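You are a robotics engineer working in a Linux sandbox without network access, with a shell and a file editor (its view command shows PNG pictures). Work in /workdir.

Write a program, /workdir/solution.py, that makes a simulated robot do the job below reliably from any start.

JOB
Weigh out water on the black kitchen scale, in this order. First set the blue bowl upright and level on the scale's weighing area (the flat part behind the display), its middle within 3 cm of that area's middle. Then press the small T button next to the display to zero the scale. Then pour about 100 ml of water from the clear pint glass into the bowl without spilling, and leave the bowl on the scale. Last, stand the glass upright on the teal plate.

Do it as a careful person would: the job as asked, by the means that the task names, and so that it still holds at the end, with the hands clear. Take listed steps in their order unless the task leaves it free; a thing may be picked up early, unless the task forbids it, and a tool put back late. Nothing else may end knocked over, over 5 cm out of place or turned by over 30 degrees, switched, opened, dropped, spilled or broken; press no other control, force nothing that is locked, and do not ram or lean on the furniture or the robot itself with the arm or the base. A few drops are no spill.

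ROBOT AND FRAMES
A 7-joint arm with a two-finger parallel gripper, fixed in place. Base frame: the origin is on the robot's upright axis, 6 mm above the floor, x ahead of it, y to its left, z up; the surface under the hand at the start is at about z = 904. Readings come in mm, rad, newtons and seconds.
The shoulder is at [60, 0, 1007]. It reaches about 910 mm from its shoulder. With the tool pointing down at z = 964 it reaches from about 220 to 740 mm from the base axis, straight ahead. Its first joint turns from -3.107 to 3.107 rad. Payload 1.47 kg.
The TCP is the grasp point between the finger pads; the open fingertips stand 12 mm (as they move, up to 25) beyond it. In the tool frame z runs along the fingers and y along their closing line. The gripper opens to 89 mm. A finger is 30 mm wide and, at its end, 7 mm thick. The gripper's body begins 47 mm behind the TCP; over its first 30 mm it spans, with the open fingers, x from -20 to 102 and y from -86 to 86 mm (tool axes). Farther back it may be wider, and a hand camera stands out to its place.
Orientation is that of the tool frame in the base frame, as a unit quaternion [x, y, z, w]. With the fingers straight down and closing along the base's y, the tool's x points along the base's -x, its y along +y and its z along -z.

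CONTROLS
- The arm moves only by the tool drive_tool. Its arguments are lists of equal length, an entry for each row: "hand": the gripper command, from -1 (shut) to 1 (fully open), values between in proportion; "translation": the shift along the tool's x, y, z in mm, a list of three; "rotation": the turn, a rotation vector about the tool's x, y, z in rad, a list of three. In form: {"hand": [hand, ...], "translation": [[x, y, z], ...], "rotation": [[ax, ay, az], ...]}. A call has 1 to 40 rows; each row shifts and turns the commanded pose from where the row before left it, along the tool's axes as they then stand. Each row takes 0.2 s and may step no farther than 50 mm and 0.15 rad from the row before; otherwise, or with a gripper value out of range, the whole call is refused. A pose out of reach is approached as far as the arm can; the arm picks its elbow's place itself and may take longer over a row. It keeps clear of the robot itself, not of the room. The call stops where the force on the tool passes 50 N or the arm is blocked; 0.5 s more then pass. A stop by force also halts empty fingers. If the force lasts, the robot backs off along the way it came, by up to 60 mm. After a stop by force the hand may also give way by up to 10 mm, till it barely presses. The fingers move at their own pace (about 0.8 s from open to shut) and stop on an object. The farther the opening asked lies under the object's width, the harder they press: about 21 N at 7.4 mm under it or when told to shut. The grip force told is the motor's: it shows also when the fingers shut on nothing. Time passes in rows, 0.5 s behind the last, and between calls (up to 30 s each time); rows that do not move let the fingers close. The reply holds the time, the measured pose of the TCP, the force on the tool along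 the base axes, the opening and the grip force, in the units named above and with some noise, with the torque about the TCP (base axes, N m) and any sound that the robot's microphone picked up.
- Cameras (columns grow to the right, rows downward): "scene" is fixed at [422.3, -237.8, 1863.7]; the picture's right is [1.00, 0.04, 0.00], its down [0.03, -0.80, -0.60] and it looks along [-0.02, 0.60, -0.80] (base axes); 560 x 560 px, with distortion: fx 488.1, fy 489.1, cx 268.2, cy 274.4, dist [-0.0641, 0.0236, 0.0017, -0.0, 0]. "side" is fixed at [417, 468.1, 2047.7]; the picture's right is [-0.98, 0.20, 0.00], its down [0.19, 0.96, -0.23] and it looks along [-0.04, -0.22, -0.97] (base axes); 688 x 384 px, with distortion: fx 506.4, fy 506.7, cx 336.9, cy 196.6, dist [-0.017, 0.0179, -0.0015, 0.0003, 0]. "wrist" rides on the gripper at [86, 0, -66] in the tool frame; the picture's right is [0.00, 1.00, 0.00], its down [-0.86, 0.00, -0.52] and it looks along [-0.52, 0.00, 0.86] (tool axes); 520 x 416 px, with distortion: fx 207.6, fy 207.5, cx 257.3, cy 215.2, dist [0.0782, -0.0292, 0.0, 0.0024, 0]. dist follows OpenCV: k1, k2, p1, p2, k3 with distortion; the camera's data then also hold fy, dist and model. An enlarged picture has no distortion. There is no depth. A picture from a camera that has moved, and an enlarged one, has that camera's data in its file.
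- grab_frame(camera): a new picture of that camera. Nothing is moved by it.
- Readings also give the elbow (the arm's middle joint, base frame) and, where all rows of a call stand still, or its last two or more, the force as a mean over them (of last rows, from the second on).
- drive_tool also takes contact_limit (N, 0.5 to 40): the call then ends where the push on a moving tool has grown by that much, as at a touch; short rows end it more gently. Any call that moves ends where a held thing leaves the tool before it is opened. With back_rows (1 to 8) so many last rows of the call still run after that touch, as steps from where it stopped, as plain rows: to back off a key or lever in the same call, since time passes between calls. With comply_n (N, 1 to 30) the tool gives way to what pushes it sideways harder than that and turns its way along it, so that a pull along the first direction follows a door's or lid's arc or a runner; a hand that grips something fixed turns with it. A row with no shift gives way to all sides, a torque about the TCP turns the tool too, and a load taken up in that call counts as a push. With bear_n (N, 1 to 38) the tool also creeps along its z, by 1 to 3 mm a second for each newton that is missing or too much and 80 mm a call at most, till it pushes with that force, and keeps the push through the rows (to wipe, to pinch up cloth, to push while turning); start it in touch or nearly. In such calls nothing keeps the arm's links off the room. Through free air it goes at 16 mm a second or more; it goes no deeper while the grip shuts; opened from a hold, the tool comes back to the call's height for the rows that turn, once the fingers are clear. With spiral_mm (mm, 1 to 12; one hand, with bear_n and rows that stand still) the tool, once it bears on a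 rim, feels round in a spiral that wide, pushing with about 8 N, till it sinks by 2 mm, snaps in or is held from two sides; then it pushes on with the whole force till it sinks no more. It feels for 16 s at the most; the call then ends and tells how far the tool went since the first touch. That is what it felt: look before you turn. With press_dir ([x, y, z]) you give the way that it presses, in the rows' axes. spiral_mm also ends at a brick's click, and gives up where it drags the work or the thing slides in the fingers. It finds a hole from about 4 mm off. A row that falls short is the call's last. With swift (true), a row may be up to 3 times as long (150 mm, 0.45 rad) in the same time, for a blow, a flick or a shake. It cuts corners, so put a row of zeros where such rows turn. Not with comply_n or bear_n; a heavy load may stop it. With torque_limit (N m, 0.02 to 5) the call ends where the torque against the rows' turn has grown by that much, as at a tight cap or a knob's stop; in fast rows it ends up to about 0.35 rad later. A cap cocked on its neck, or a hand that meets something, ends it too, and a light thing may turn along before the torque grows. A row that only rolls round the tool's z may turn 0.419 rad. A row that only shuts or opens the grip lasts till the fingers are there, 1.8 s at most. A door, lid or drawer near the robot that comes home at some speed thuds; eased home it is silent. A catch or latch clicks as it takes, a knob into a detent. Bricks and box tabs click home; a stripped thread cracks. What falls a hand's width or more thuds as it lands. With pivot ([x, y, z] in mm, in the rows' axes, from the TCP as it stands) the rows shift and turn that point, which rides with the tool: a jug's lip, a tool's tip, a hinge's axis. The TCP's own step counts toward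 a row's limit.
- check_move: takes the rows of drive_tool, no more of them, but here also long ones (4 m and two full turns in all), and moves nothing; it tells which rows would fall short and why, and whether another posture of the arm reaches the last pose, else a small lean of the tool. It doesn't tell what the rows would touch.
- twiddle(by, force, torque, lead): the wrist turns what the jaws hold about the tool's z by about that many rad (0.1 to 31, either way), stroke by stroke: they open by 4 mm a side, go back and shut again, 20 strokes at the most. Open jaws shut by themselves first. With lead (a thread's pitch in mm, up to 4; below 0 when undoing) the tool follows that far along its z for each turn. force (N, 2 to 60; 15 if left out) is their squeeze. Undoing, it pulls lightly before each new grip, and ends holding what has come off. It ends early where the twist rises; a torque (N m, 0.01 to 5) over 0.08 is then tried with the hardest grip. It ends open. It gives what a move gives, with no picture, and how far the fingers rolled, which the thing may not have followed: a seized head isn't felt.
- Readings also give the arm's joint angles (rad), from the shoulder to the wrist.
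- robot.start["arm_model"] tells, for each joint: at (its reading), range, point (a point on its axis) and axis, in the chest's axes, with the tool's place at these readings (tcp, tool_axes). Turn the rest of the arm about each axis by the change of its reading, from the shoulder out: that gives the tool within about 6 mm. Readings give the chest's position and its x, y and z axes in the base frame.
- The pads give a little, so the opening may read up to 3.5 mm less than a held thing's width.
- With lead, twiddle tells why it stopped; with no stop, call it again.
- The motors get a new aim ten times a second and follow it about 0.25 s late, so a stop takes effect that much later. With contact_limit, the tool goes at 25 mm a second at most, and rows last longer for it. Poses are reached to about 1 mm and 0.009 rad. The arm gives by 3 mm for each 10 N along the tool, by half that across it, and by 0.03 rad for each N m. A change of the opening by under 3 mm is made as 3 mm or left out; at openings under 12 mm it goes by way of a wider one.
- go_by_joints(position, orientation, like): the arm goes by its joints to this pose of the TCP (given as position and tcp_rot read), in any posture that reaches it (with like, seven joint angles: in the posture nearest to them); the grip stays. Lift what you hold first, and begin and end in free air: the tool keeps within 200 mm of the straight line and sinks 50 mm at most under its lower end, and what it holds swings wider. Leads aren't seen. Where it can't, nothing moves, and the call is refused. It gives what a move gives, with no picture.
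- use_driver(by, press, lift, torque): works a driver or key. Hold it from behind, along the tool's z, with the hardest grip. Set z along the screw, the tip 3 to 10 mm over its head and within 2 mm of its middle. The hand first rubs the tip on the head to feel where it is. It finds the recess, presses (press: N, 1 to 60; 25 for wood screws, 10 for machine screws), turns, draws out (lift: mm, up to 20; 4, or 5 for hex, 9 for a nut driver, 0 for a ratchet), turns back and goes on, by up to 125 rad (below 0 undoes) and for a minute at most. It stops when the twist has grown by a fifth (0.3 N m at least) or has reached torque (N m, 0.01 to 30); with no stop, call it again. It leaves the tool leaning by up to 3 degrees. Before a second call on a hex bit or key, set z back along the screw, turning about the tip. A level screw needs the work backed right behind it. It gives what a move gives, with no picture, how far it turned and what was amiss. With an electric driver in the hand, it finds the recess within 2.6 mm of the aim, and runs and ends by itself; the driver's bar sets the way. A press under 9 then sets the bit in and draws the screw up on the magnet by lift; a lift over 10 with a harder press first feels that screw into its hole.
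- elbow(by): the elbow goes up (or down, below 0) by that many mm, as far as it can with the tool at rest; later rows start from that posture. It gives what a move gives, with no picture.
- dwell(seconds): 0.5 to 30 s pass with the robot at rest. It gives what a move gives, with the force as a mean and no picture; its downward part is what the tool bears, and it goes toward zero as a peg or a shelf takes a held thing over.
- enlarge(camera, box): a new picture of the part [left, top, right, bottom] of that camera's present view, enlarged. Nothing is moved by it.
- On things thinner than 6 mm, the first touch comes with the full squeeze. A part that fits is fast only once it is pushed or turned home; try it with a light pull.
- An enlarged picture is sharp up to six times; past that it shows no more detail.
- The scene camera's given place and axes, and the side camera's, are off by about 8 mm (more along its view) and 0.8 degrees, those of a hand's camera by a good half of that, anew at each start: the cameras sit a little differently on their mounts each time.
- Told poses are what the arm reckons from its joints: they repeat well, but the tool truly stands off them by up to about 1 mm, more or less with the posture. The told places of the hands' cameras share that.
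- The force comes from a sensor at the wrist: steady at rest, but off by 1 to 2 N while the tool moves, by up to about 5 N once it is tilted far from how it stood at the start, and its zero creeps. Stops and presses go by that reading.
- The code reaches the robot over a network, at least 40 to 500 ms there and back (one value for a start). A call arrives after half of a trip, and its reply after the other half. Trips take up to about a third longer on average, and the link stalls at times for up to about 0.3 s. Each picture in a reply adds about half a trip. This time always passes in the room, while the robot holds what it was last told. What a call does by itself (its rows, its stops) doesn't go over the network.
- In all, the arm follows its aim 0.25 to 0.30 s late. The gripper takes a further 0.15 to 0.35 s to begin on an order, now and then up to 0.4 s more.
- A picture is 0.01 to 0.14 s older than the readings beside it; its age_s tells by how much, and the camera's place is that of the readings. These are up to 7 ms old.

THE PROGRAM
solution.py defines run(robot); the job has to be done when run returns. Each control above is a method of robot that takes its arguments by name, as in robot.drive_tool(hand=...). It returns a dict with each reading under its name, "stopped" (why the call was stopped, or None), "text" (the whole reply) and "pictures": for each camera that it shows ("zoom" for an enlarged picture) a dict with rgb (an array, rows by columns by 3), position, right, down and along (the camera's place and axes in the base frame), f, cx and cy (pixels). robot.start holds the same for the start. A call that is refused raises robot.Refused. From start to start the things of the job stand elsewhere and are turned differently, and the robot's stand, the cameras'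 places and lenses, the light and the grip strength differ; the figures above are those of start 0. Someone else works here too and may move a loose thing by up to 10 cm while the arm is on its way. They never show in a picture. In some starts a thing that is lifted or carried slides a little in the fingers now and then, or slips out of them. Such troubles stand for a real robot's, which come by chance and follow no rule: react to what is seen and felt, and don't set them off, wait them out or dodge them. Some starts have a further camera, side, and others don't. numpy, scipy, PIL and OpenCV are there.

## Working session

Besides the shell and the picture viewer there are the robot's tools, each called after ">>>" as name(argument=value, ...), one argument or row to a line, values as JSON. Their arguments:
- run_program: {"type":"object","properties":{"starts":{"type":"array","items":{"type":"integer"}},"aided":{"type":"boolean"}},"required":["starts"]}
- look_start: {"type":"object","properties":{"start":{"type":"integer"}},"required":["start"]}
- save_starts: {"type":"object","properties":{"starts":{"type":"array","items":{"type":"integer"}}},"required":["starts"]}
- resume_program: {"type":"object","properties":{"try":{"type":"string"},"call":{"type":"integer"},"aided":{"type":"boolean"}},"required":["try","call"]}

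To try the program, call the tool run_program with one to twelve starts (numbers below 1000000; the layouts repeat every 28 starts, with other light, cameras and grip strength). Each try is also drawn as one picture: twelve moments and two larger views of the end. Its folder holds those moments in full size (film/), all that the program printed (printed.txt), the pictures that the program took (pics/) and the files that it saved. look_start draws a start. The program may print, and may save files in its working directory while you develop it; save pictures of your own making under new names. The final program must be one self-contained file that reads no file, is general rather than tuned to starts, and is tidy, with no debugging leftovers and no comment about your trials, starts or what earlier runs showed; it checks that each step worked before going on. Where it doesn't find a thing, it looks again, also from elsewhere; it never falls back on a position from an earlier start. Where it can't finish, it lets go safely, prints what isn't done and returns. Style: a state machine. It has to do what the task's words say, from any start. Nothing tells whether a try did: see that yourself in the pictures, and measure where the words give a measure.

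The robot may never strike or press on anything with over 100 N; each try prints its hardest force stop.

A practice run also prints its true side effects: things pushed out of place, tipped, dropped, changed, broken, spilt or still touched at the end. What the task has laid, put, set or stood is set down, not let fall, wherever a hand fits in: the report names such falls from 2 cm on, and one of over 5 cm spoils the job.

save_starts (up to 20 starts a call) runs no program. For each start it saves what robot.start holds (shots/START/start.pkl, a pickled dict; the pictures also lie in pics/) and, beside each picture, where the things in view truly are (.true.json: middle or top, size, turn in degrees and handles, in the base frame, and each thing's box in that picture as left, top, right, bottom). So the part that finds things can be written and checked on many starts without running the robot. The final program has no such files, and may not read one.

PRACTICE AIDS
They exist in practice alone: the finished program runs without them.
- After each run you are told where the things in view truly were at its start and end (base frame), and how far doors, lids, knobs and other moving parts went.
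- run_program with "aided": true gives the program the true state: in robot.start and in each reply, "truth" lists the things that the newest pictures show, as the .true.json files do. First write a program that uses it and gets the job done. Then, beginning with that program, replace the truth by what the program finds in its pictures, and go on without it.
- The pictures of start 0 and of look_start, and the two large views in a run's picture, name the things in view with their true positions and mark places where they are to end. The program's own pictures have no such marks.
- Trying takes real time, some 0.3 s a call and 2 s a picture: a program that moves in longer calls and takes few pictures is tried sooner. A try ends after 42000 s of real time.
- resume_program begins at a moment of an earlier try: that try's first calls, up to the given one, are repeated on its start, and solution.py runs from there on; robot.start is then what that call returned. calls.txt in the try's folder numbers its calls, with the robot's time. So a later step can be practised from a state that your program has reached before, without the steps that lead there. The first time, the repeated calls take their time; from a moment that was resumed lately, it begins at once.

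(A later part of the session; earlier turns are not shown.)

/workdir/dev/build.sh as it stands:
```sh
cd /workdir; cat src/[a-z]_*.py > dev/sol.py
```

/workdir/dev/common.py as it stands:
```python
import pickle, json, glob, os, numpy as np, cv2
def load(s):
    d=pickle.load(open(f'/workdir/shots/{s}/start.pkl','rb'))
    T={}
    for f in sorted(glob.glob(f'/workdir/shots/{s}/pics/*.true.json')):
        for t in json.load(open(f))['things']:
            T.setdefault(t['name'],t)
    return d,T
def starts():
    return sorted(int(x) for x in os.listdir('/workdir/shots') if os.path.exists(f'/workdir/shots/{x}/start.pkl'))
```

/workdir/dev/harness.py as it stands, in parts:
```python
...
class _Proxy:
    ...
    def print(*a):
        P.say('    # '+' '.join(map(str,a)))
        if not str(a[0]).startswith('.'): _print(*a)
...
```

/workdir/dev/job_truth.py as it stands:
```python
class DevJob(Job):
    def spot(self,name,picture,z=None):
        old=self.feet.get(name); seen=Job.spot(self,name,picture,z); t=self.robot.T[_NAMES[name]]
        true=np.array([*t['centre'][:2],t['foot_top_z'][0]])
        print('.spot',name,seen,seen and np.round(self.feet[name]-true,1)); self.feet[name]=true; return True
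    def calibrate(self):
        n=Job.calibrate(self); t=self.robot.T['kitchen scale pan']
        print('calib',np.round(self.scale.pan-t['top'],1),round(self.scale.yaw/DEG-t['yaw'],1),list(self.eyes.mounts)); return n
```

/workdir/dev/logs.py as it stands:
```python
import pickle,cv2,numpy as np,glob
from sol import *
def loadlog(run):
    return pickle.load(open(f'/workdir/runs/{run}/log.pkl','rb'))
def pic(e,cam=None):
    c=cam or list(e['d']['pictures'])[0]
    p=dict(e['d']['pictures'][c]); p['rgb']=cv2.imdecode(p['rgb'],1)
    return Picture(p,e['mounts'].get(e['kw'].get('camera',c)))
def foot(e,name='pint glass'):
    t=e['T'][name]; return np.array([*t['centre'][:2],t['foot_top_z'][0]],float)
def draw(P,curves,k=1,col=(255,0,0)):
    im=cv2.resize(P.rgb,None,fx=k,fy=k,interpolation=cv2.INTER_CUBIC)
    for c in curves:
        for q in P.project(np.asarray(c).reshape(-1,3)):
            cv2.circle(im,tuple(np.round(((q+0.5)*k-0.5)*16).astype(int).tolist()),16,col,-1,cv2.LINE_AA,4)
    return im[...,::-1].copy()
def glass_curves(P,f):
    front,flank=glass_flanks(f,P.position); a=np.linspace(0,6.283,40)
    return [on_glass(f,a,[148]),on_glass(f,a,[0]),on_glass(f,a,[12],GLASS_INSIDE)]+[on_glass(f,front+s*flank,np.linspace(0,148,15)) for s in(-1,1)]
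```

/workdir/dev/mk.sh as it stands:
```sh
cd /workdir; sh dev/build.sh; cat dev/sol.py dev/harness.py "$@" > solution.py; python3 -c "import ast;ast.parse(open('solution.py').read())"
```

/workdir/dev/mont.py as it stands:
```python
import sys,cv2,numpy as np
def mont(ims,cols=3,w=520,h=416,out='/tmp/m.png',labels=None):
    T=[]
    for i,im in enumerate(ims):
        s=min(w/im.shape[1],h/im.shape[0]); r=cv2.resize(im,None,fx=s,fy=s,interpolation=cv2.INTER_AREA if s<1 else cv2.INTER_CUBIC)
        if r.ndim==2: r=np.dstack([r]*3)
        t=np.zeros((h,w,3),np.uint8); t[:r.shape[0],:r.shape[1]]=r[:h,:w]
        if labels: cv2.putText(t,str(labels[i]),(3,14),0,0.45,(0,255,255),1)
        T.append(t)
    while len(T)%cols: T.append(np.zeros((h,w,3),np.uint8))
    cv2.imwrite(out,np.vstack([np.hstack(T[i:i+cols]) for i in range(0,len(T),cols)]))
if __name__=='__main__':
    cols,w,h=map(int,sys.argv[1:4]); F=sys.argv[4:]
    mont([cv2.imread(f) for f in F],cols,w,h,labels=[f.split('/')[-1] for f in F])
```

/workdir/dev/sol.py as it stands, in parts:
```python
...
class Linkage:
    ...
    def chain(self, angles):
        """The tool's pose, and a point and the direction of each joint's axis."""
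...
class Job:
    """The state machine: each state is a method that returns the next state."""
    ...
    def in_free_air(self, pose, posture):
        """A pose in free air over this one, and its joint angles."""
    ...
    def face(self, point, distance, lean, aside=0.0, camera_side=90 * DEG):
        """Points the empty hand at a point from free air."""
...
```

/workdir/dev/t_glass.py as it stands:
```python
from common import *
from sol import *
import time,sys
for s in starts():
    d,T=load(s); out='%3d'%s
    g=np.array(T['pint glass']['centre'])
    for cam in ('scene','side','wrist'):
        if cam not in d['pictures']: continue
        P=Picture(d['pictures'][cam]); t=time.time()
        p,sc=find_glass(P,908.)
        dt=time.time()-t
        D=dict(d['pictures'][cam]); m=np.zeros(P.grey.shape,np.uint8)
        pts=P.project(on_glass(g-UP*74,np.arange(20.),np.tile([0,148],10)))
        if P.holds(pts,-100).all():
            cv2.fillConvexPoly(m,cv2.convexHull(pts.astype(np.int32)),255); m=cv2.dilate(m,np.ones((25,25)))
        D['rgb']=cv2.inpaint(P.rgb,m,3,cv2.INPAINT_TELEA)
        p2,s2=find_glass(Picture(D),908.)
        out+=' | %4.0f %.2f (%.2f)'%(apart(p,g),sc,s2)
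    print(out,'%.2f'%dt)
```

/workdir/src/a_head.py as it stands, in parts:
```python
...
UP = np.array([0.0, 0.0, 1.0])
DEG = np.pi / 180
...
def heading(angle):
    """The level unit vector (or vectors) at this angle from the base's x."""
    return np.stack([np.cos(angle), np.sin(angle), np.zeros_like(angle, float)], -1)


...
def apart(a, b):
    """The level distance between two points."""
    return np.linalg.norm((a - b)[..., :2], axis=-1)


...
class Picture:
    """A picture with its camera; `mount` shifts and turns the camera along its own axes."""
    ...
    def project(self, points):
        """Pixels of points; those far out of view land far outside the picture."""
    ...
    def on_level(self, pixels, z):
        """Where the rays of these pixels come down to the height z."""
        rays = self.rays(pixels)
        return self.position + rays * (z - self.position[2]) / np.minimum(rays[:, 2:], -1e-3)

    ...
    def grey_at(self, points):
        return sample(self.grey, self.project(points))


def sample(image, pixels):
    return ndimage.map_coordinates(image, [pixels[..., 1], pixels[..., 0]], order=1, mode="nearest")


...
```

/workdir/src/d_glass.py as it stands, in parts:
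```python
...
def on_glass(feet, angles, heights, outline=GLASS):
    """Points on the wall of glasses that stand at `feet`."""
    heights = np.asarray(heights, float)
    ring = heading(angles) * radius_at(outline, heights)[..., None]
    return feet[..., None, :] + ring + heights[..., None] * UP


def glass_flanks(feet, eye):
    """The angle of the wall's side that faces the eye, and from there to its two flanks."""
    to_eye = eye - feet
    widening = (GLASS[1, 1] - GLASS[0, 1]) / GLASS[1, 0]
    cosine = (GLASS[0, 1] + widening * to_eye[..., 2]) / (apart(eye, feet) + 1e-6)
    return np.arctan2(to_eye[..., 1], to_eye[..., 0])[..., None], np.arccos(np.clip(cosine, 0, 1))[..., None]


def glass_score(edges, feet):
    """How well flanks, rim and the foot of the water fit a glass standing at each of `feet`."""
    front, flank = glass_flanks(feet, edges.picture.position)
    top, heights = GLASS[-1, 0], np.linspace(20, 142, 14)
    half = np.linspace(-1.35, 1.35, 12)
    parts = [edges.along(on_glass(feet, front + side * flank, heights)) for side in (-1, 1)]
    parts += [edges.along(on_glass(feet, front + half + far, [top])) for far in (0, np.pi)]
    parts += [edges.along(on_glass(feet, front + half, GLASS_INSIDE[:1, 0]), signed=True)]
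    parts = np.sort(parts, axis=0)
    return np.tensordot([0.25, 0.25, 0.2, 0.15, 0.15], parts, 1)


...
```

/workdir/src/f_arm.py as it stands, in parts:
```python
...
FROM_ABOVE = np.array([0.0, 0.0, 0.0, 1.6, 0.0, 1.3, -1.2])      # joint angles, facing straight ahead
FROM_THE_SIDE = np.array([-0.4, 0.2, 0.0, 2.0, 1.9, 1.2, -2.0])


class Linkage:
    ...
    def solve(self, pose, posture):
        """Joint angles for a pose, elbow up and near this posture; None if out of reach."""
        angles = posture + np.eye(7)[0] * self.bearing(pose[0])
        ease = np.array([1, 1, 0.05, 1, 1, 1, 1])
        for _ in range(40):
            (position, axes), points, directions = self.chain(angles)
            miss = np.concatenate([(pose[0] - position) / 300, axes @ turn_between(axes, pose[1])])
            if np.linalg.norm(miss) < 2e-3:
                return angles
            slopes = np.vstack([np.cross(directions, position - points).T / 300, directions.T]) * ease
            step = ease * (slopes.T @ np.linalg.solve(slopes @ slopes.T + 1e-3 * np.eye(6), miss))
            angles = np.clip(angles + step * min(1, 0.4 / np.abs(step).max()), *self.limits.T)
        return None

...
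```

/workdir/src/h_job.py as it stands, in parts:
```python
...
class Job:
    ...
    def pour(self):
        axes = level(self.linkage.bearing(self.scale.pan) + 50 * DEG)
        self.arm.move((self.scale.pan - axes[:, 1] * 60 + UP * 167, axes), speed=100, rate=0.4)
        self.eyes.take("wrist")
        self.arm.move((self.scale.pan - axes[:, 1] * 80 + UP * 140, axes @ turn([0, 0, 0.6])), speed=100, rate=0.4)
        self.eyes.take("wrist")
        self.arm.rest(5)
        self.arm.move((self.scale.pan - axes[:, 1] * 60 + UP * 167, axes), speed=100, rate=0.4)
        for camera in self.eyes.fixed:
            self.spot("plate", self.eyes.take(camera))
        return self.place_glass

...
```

View /tmp/m.png

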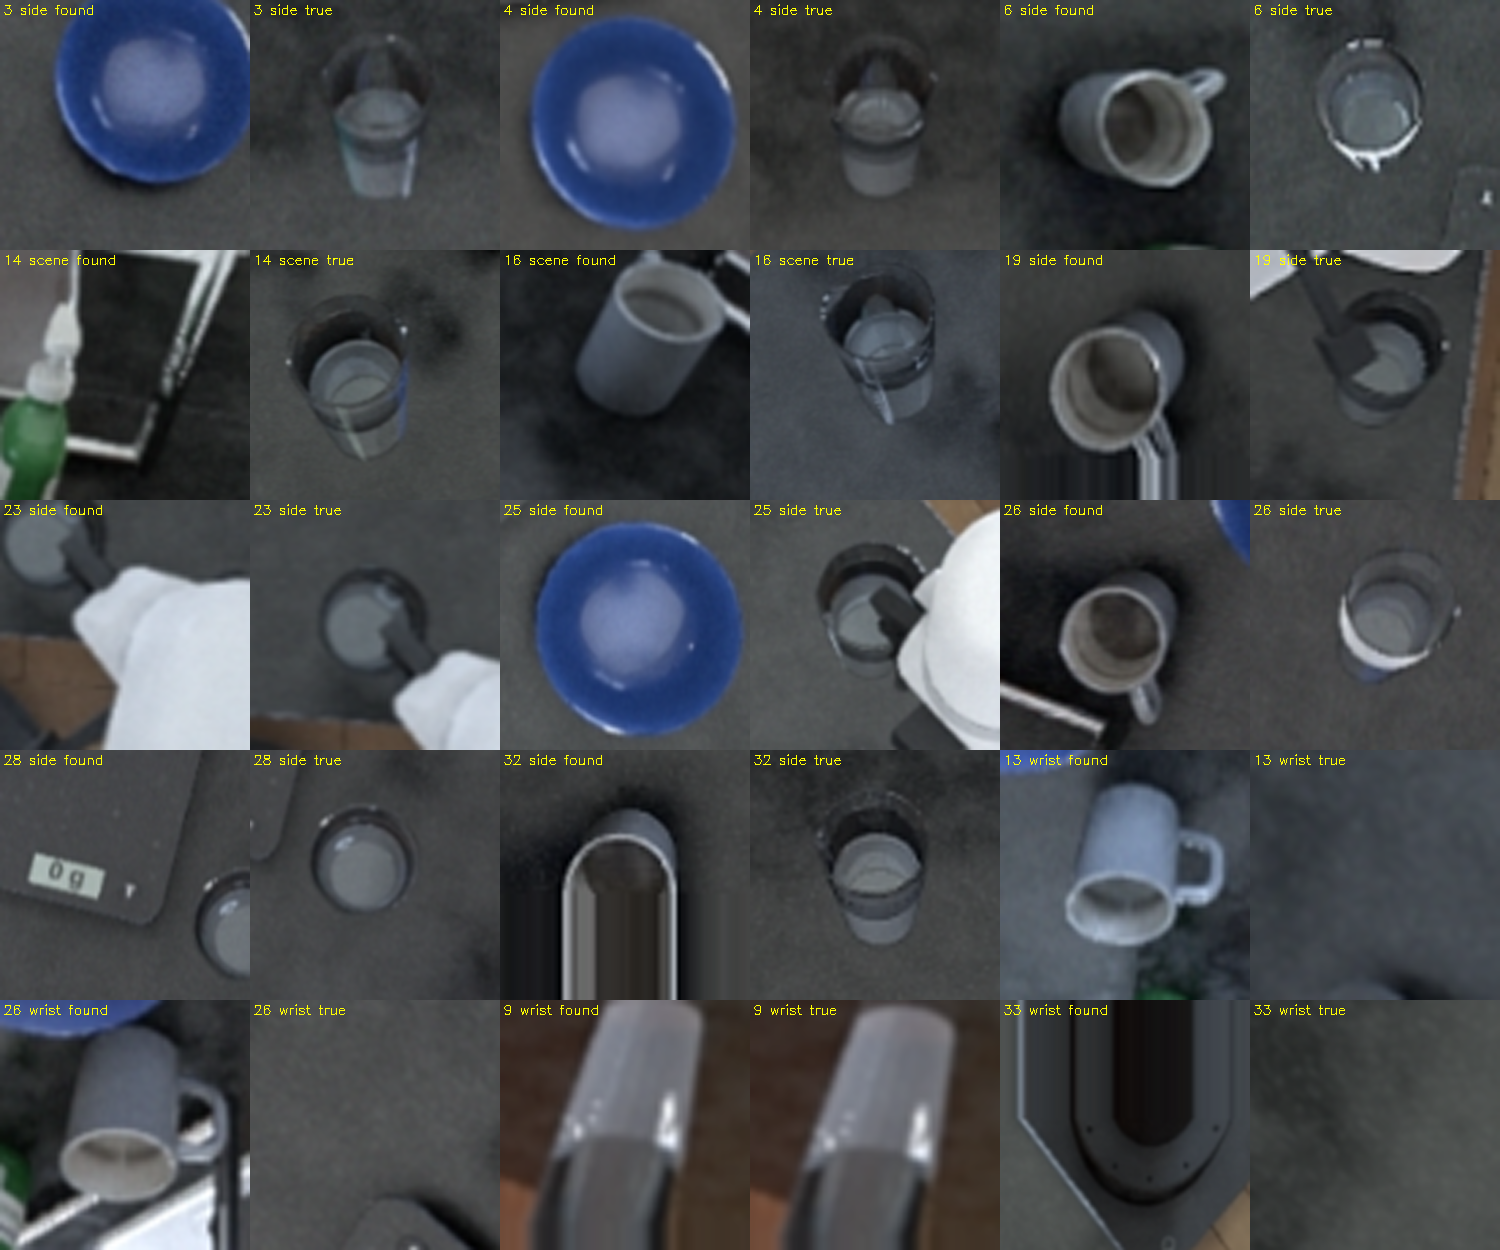

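```bash
cd /workdir; tail -5 runs/010_start6/calls.txt | cut -c1-400; cat runs/010_start6/printed.txt | tail; cd dev; python3 - <<'E'
from logs import *
L=loadlog('010_start6')
class R: pass
r=R(); d=dict(L[0]['d']); d['pictures']={c:{**p,'rgb':cv2.imdecode(p['rgb'],1)} for c,p in d['pictures'].items()}; r.start=d
J=Job(r); e=L[-1]
J.feet={'glass':foot(e),'bowl':foot(e,'prep bowl'),'plate':foot(e,'side plate')}; J.counter=J.feet['glass'][2]
print(J.feet, J.linkage.shoulder, d['arm_model']['range'])
def trav(pose,posture):
    over,a=J.in_free_air(pose,posture); print(over[0].round(),over[1].round(2),a.round(2)); print(J.linkage.chain(a)[1].round())
J.travel_over=trav
J.face(J.feet["glass"] + UP * 70, 240, 40 * DEG, 30 * DEG, 120 * DEG)
print(e['d']['joint angles']); print(e['d']['text'])
E
```

```text
43 78.1 s drive_tool
44 79.9 s go_by_joints
45 80.4 s grab_frame
46 81.0 s enlarge
47 83.7 s drive_tool
        ^^^^^^^^^^^^^^^^^^^^^
  File "solution.py", line 1025, in call
    try: d=getattr(s._r,name)(**kw)
           ~~~~~~~~~~~~~~~~~~^^^^^^
           ~~~~~~~~~~~~^^
Refused: it found no way there; nothing moved
{'glass': array([510., -33., 909.]), 'bowl': array([660., 121., 927.]), 'plate': array([ 890., -152.,  909.])} [ 5.990e+01 -1.000e-01  1.007e+03] [[-3.05433, 3.05433], [-2.02458, 2.05949], [-3.05433, 3.05433], [-0.05236, 3.15905], [-3.05433, 3.05433], [-1.65806, 3.10669], [-3.05433, 3.05433]]
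[ 371. -100. 1163.] [[-0.44  0.69  0.58]
 [ 0.9   0.33  0.28]
 [ 0.    0.64 -0.77]] [-0.74 -0.81 -0.01  2.34  0.65  1.36 -2.82]
[[  60.   -0. 1007.]
 [  60.   -0. 1007.]
 [ -96.  142. 1210.]
 [ -70.  117. 1248.]
 [ 181. -112. 1337.]
 [ 181. -112. 1337.]
 [ 284. -142. 1278.]]
[0.237, -0.117, -0.019, 1.695, -0.002, 1.302, -1.566]
time_s: 83.7
position: [546.3, 107.7, 1161.0]
tcp_rot: [0.622, 0.772, 0.103, 0.082]
wrist_force: [0.3, 0.0, -0.7]
mean force: [0.14, 0.1, -0.58]
torque: [0.04, 0.04, 0.01]
gripper_width: 88.9
grasp_force: 0.1
joint angles: [0.237, -0.117, -0.019, 1.695, -0.002, 1.302, -1.566]
elbow: [76.9, 2.9, 1304.0]
joints allow a turn about the tool's z of: [4.538, -1.396]
chest position: [-0.1, -0.1, 1007.0]
chest axes: [[1.0, 0.0, 0.0], [0.0, 1.0, 0.0], [0.0, 0.0, 1.0]]
```

```bash
cd /workdir; ls runs/010_start6 runs/010_start6/film; python3 dev/mont.py 3 620 560 shots/6/pics/*scene.png shots/6/pics/*side.png $(ls runs/010_start6/film/* | tail -1)
```

```text
runs/010_start6:
calls.txt
film
film.png
log.pkl
log.txt
pics
printed.txt
solution.py

runs/010_start6/film:
00_0s.png
01_5s.png
02_16s.png
03_23s.png
04_29s.png
05_40s.png
06_45s.png
07_58s.png
08_64s.png
09_69s.png
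10_84s.png
11_84s.png
```

View /tmp/m.png

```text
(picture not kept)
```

```bash
cd /workdir/dev; python3 - <<'E'
from common import *
from logs import *
from mont import mont
ims=[]
for s in (6,0,1,2,3,4):
    d,T=load(s)
    if 'side' not in d['pictures']: continue
    P=Picture(d['pictures']['side'])
    if s==6:
        k=688/620
        print(P.on_level([[(978-620)*k,66*k]],740),P.on_level([[(935-620)*k,92*k]],740))
        m=P.on_level([[(978-620)*k,66*k]],740)[0]
    ims.append(draw(P,[m+np.outer(np.arange(0,1000,50),UP)],1))
mont(ims,3,688,384)
E
```

```text
[[-98.30803259 176.8102938  740.        ]] [[ 6.03394598e+01 -5.65250897e-01  7.40000000e+02]]
```

View /tmp/m.png

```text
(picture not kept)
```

```bash
cd /workdir; python3 - <<'E'
import re
p='src/f_arm.py'; s=open(p).read()
if 'MAST' not in s:
    s=s.replace('''FROM_THE_SIDE = np.array([-0.4, 0.2, 0.0, 2.0, 1.9, 1.2, -2.0])
''','''FROM_THE_SIDE = np.array([-0.4, 0.2, 0.0, 2.0, 1.9, 1.2, -2.0])
MAST = np.array([-98.0, 177.0, 0.0])                             # the pole on the robot's own stand
''')
    s=s.replace('''            if np.linalg.norm(miss) < 2e-3:
                return angles
''','''            if np.linalg.norm(miss) < 2e-3:
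                return angles if apart(points[2:4], MAST).min() > 135 else None
''')
    open(p,'w').write(s)
p='src/d_glass.py'; s=open(p).read()
if 'def glass_looks' not in s:
    s=s.replace('''def glass_score(edges, feet):''','''def glass_looks(picture, feet):
    """From -1 to 1: how far there is pale, colourless water under a darker wall at each of `feet`."""
    front, flank = glass_flanks(feet, picture.position)
    water = picture.project(feet[..., None, :] + 15 * heading(np.arange(7.0)) + UP * 35)
    wall = picture.grey_at(on_glass(feet, front + np.linspace(1.1, 2 * np.pi - 1.1, 11), [125]))
    colour = np.array([np.median(sample(picture.rgb[..., c], water), axis=-1) for c in range(3)]) + 10
    paler = np.log(colour.mean(axis=0) / (np.percentile(wall, 30, axis=-1) + 10))
    tint = np.log(colour.max(axis=0) / colour.min(axis=0))
    return np.clip(np.minimum(paler / 0.3, (0.5 - tint) / 0.15), -1, 1)


def glass_score(edges, feet):''')
    s=s.replace('''    return np.tensordot([0.25, 0.25, 0.2, 0.15, 0.15], parts, 1)''','''    return np.tensordot([0.25, 0.25, 0.2, 0.15, 0.15], parts, 1) + 0.12 * (glass_looks(edges.picture, feet) - 1)''')
    open(p,'w').write(s)
E
sh dev/build.sh; cd dev; python3 t_glass.py
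```

```text
  0 |   10 0.47 (0.33) |   18 0.38 (0.28) |   10 0.52 (0.19) 0.57
  1 |   12 0.40 (0.22) |    6 0.48 (0.38) |   14 0.46 (0.23) 0.45
  2 |   16 0.47 (0.24) |    7 0.50 (0.18) |   10 0.47 (0.25) 0.37
  3 |   25 0.49 (0.28) |  437 0.37 (0.37) |    5 0.44 (0.21) 0.50
  4 |   16 0.51 (0.24) |  516 0.49 (0.49) |   13 0.58 (0.23) 0.40
  5 |   29 0.49 (0.27) |   14 0.46 (0.24) | 1023 0.25 (0.25) 0.45
  6 |   17 0.52 (0.15) |  584 0.51 (0.51) |    8 0.48 (0.27) 0.49
  7 |   14 0.49 (0.23) |    9 0.45 (0.28) |    4 0.57 (0.22) 0.54
  8 |   18 0.54 (0.29) |    6 0.38 (0.33) |    4 0.50 (0.18) 0.43
  9 |    2 0.42 (0.40) |   19 0.47 (0.45) |   22 0.29 (0.19) 0.47
 10 |   14 0.47 (0.31) |    2 0.37 (0.27) |   15 0.56 (0.34) 0.52
 11 |   11 0.42 (0.26) |    5 0.58 (0.33) |    5 0.55 (0.18) 0.53
 13 |   13 0.50 (0.36) |    6 0.52 (0.51) |  771 0.34 (0.34) 0.48
 14 |   18 0.33 (0.30) |   16 0.40 (0.36) |    0 0.39 (0.20) 0.35
 15 |   23 0.49 (0.32) |   10 0.45 (0.38) |    5 0.39 (0.23) 0.39
 16 |   26 0.38 (0.27) |   19 0.43 (0.40) |   12 0.37 (0.21) 0.35
 17 |   10 0.53 (0.41) |    4 0.34 (0.22) |    3 0.56 (0.23) 0.45
 18 |   11 0.61 (0.27) |    4 0.41 (0.34) |   12 0.51 (0.22) 0.58
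 19 |   36 0.55 (0.27) |  671 0.48 (0.48) |    4 0.37 (0.14) 0.35
 20 |   18 0.44 (0.29) |   13 0.39 (0.30) |   10 0.53 (0.21) 0.47
 21 |   13 0.54 (0.27) |    8 0.45 (0.39) |    9 0.35 (0.18) 0.53
 22 |   16 0.44 (0.33) |   10 0.39 (0.37) |    4 0.48 (0.25) 0.37
 23 |   14 0.60 (0.19) |   88 0.38 (0.36) |    4 0.47 (0.21) 0.43
 24 |   15 0.47 (0.30) |  781 0.48 (0.48) |    6 0.41 (0.21) 0.47
 25 |   21 0.55 (0.30) |  383 0.50 (0.50) |    5 0.44 (0.35) 0.40
 26 |   11 0.46 (0.33) |  639 0.57 (0.57) |  644 0.31 (0.31) 0.47
 27 |   17 0.53 (0.39) |  836 0.41 (0.41) |    6 0.40 (0.26) 0.51
 28 |   18 0.59 (0.23) |  599 0.34 (0.34) |    2 0.54 (0.15) 0.39
 29 |   29 0.47 (0.23) |    2 0.43 (0.36) |    4 0.55 (0.23) 0.48
 30 |   12 0.46 (0.20) |    8 0.39 (0.29) |  533 0.21 (0.21) 0.39
 31 |   14 0.51 (0.26) |  603 0.42 (0.42) |    7 0.48 (0.20) 0.46
 32 |    4 0.49 (0.24) |  717 0.52 (0.52) |  524 0.23 (0.23) 0.42
 33 |   10 0.44 (0.32) |  769 0.48 (0.48) | 1067 0.22 (0.22) 0.38
 34 |    4 0.53 (0.27) |  581 0.53 (0.53) |    5 0.59 (0.25) 0.48
 35 |   16 0.40 (0.27) |  420 0.42 (0.42) |    6 0.36 (0.25) 0.49
 36 |   11 0.45 (0.34) |  746 0.50 (0.50) |    8 0.52 (0.20) 0.46
 37 |   18 0.53 (0.34) |  833 0.35 (0.35) |    7 0.53 (0.16) 0.50
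 38 |   10 0.45 (0.27) |    8 0.54 (0.27) |  449 0.19 (0.19) 0.46
 39 |   18 0.56 (0.31) |    7 0.43 (0.29) |    4 0.49 (0.19) 0.46
```

```bash
cd /workdir; sed -i 's/axes\[:, 1\] \* 80 + UP \* 140/axes[:, 1] * 80 + UP * 165/' src/h_job.py; sh dev/mk.sh dev/job_truth.py
```

```text
(no output)
```

>>> run_program(
  starts=[1,2,3,4,7,9,10,11],
  aided=true,
)

```text
start 1: the program ran to its end; ended at 140 s after 80 calls; force stops 0; side effects: none; picture: runs/011_start1/film.png
truly, at the start (base frame, mm): prep bowl middle [529.0, 400.0, 955.0], turned 167.0 degrees; kitchen scale pan top [602.0, 192.0, 937.0], turned -94.0 degrees; kitchen scale tare button middle [494.0, 144.0, 938.0], slid to -0.0 (shut 0.0, open 2.0); pint glass middle [478.0, -201.0, 993.0], turned -154.0 degrees; side plate middle [809.0, 97.0, 929.0], turned -10.0 degrees
truly, at the end (base frame, mm): prep bowl middle [603.0, 192.0, 973.0], turned 146.0 degrees; kitchen scale pan top [602.0, 192.0, 937.0], turned -94.0 degrees; kitchen scale tare button middle [494.0, 144.0, 938.0], slid to -0.0 (shut 0.0, open 2.0); pint glass middle [809.0, 99.0, 999.0], turned -142.0 degrees; side plate middle [809.0, 97.0, 929.0], turned -10.0 degrees; kitchen scale middle [584.0, 193.0, 928.0], turned -94.0 degrees
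truly, parts that move: kitchen scale tare button slides from 0 (shut) to 2 (open) mm: -0 at the start, -0 to 1.4 on the way, -0 at the end; soap dispenser pump slides from 0 (shut) to 13 (open) mm: -0 at the start, -0 to -0 on the way, -0 at the end
calib [ 0.7 -0.3 -0. ] 360.3 ['wrist', 'scene', 'side']
bowl weighs 352
tared 0
real 386 s

start 2: the program ran to its end; ended at 152 s after 80 calls; force stops 0; side effects: none; picture: runs/011_start2/film.png
truly, at the start (base frame, mm): prep bowl middle [499.0, 150.0, 946.0], turned 85.0 degrees; kitchen scale pan top [549.0, -65.0, 928.0], turned -95.0 degrees; kitchen scale tare button middle [441.0, -111.0, 929.0], slid to -0.0 (shut 0.0, open 2.0); pint glass middle [578.0, -243.0, 984.0], turned 23.0 degrees; side plate middle [851.0, -133.0, 920.0], turned -19.0 degrees; kitchen scale middle [531.0, -64.0, 919.0], turned -95.0 degrees
truly, at the end (base frame, mm): prep bowl middle [550.0, -68.0, 964.0], turned 58.0 degrees; kitchen scale pan top [549.0, -65.0, 928.0], turned -95.0 degrees; kitchen scale tare button middle [441.0, -111.0, 929.0], slid to -0.0 (shut 0.0, open 2.0); pint glass middle [852.0, -132.0, 990.0], turned 40.0 degrees; side plate middle [851.0, -133.0, 920.0], turned -19.0 degrees; kitchen scale middle [531.0, -63.0, 919.0], turned -95.0 degrees
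truly, parts that move: kitchen scale tare button slides from 0 (shut) to 2 (open) mm: -0 at the start, -0 to 1.4 on the way, -0 at the end
calib [ 0.  -1.2  0.8] 359.7 ['wrist', 'scene', 'side']
bowl weighs 352
tared 0
real 408 s

start 3: the program ran to its end; ended at 138 s after 80 calls; force stops 0; side effects: none; picture: runs/011_start3/film.png
truly, at the start (base frame, mm): prep bowl middle [87.0, 662.0, 944.0], turned 59.0 degrees; kitchen scale pan top [265.0, 531.0, 926.0], turned -49.0 degrees; kitchen scale tare button middle [222.0, 421.0, 927.0], slid to -0.0 (shut 0.0, open 2.0); pint glass middle [418.0, 384.0, 982.0], turned -164.0 degrees; side plate middle [648.0, 547.0, 918.0], turned 150.0 degrees; kitchen scale middle [251.0, 519.0, 917.0], turned -49.0 degrees
truly, at the end (base frame, mm): prep bowl middle [261.0, 533.0, 962.0], turned 44.0 degrees; kitchen scale pan top [265.0, 531.0, 926.0], turned -49.0 degrees; kitchen scale tare button middle [222.0, 421.0, 927.0], slid to -0.0 (shut 0.0, open 2.0); pint glass middle [648.0, 548.0, 988.0], turned 171.0 degrees; side plate middle [648.0, 547.0, 918.0], turned 150.0 degrees; kitchen scale middle [251.0, 519.0, 917.0], turned -49.0 degrees
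truly, parts that move: kitchen scale tare button slides from 0 (shut) to 2 (open) mm: -0 at the start, -0 to 0.8 on the way, -0 at the end; soap dispenser pump slides from 0 (shut) to 13 (open) mm: -0 at the start, -0 to -0 on the way, -0 at the end
calib [0.2 0.4 1.7] 360.6 ['wrist', 'scene', 'side']
bowl weighs 352
tared 0
real 378 s

start 4: the program ran to its end; ended at 121 s after 80 calls; force stops 0; side effects: none; picture: runs/011_start4/film.png
truly, at the start (base frame, mm): prep bowl middle [744.0, 155.0, 943.0], turned 144.0 degrees; kitchen scale pan top [673.0, -38.0, 925.0], turned -129.0 degrees; kitchen scale tare button middle [557.0, -16.0, 926.0], slid to -0.0 (shut 0.0, open 2.0); pint glass middle [460.0, -264.0, 981.0], turned -43.0 degrees; side plate middle [748.0, -431.0, 917.0], turned -157.0 degrees
truly, at the end (base frame, mm): prep bowl middle [673.0, -41.0, 961.0], turned 124.0 degrees; kitchen scale pan top [673.0, -38.0, 925.0], turned -129.0 degrees; kitchen scale tare button middle [558.0, -15.0, 926.0], slid to -0.0 (shut 0.0, open 2.0); pint glass middle [750.0, -433.0, 987.0], turned -63.0 degrees; side plate middle [748.0, -431.0, 917.0], turned -157.0 degrees
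truly, parts that move: kitchen scale tare button slides from 0 (shut) to 2 (open) mm: -0 at the start, -0 to 1.9 on the way, -0 at the end; soap dispenser pump slides from 0 (shut) to 13 (open) mm: -0 at the start, -0 to -0 on the way, -0 at the end
calib [-0.4  1.   1.1] 361.0 ['wrist', 'scene', 'side']
bowl weighs 352
tared 0
real 362 s

start 7: the program ran to its end; ended at 117 s after 80 calls; force stops 0; side effects: none; picture: runs/011_start7/film.png
truly, at the start (base frame, mm): prep bowl middle [91.0, 613.0, 943.0], turned -27.0 degrees; kitchen scale pan top [263.0, 486.0, 925.0], turned -47.0 degrees; kitchen scale tare button middle [225.0, 375.0, 926.0], slid to -0.0 (shut 0.0, open 2.0); pint glass middle [371.0, 313.0, 981.0], turned 147.0 degrees; side plate middle [686.0, 471.0, 917.0], turned 20.0 degrees; kitchen scale middle [250.0, 474.0, 916.0], turned -47.0 degrees
truly, at the end (base frame, mm): prep bowl middle [266.0, 486.0, 961.0], turned -50.0 degrees; kitchen scale pan top [263.0, 486.0, 925.0], turned -47.0 degrees; kitchen scale tare button middle [225.0, 375.0, 926.0], slid to -0.0 (shut 0.0, open 2.0); pint glass middle [687.0, 473.0, 987.0], turned 118.0 degrees; side plate middle [686.0, 471.0, 917.0], turned 20.0 degrees
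truly, parts that move: kitchen scale tare button slides from 0 (shut) to 2 (open) mm: -0 at the start, -0 to 1 on the way, -0 at the end; soap dispenser pump slides from 0 (shut) to 13 (open) mm: -0 at the start, -0 to -0 on the way, -0 at the end
calib [0.6 1.4 0.7] 360.8 ['wrist', 'scene', 'side']
bowl weighs 352
tared 0
real 354 s

start 9: the program ran to its end; ended at 131 s after 80 calls; force stops 0; side effects: none; picture: runs/011_start9/film.png
truly, at the start (base frame, mm): prep bowl middle [246.0, 585.0, 946.0], turned -88.0 degrees; kitchen scale pan top [427.0, 447.0, 928.0], turned -48.0 degrees; kitchen scale tare button middle [386.0, 337.0, 929.0], slid to -0.0 (shut 0.0, open 2.0); pint glass middle [741.0, 135.0, 984.0], turned -143.0 degrees; side plate middle [693.0, 379.0, 920.0], turned 101.0 degrees
truly, at the end (base frame, mm): prep bowl middle [430.0, 446.0, 964.0], turned -111.0 degrees; kitchen scale pan top [427.0, 447.0, 928.0], turned -48.0 degrees; kitchen scale tare button middle [386.0, 337.0, 929.0], slid to -0.0 (shut 0.0, open 2.0); pint glass middle [693.0, 380.0, 990.0], turned -147.0 degrees; side plate middle [693.0, 379.0, 920.0], turned 101.0 degrees; kitchen scale middle [413.0, 435.0, 919.0], turned -48.0 degrees
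truly, parts that move: kitchen scale tare button slides from 0 (shut) to 2 (open) mm: -0 at the start, -0 to 1.5 on the way, -0 at the end
calib [0.5 0.1 1.6] 359.6 ['wrist', 'scene', 'side']
bowl weighs 352
tared 0
real 351 s

start 10: the program crashed; ended at 25 s after 20 calls; force stops 0; side effects: none; picture: runs/011_start10/film.png
truly, at the start (base frame, mm): prep bowl middle [54.0, 582.0, 939.0], turned -72.0 degrees; kitchen scale pan top [266.0, 475.0, 922.0], turned -43.0 degrees; kitchen scale tare button middle [235.0, 361.0, 923.0], slid to -0.0 (shut 0.0, open 2.0); pint glass middle [575.0, 298.0, 978.0], turned 106.0 degrees; side plate middle [491.0, 601.0, 913.0], turned 106.0 degrees; kitchen scale middle [254.0, 462.0, 913.0], turned -43.0 degrees
truly, at the end (base frame, mm): prep bowl middle [142.0, 628.0, 939.0], turned -71.0 degrees; kitchen scale pan top [266.0, 475.0, 922.0], turned -43.0 degrees; kitchen scale tare button middle [235.0, 361.0, 923.0], slid to -0.0 (shut 0.0, open 2.0); pint glass middle [575.0, 298.0, 978.0], turned 106.0 degrees; side plate middle [491.0, 601.0, 913.0], turned 106.0 degrees; kitchen scale middle [254.0, 462.0, 913.0], turned -43.0 degrees; mug middle [-16.0, 794.0, 948.0], turned 177.0 degrees
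truly, parts that move: kitchen scale tare button slides from 0 (shut) to 2 (open) mm: -0 at the start, -0 to -0 on the way, -0 at the end
calib [ 1.4 -0.   0.8] 360.0 ['wrist', 'scene', 'side']
real 79 s
Traceback (most recent call last):
  File "solution.py", line 1050, in run
    try: job.run()
         ~~~~~~~^^
  File "solution.py", line 1001, in run
    state = state()
  File "solution.py", line 882, in pick_bowl
    raise Trouble("the fingers did not shut on the bowl's wall")
<run_path>.Trouble: the fingers did not shut on the bowl's wall

start 11: the program ran to its end; ended at 126 s after 81 calls; force stops 0; side effects: none; picture: runs/011_start11/film.png
truly, at the start (base frame, mm): prep bowl middle [149.0, 693.0, 943.0], turned -30.0 degrees; kitchen scale pan top [337.0, 551.0, 925.0], turned -50.0 degrees; kitchen scale tare button middle [293.0, 441.0, 926.0], slid to -0.0 (shut 0.0, open 2.0); pint glass middle [420.0, 284.0, 981.0], turned -33.0 degrees; side plate middle [668.0, 345.0, 917.0], turned -30.0 degrees
truly, at the end (base frame, mm): prep bowl middle [337.0, 551.0, 961.0], turned -52.0 degrees; kitchen scale pan top [337.0, 551.0, 925.0], turned -50.0 degrees; kitchen scale tare button middle [293.0, 441.0, 926.0], slid to -0.0 (shut 0.0, open 2.0); pint glass middle [668.0, 344.0, 987.0], turned -59.0 degrees; side plate middle [668.0, 345.0, 917.0], turned -30.0 degrees
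truly, parts that move: kitchen scale tare button slides from 0 (shut) to 2 (open) mm: -0 at the start, -0 to 0.7 on the way, -0 at the end; soap dispenser pump slides from 0 (shut) to 13 (open) mm: -0 at the start, -0 to -0 on the way, -0 at the end
calib [-0.   0.1  0.5] 360.4 ['wrist', 'scene', 'side']
bowl weighs 352
tared 0
real 363 s
```

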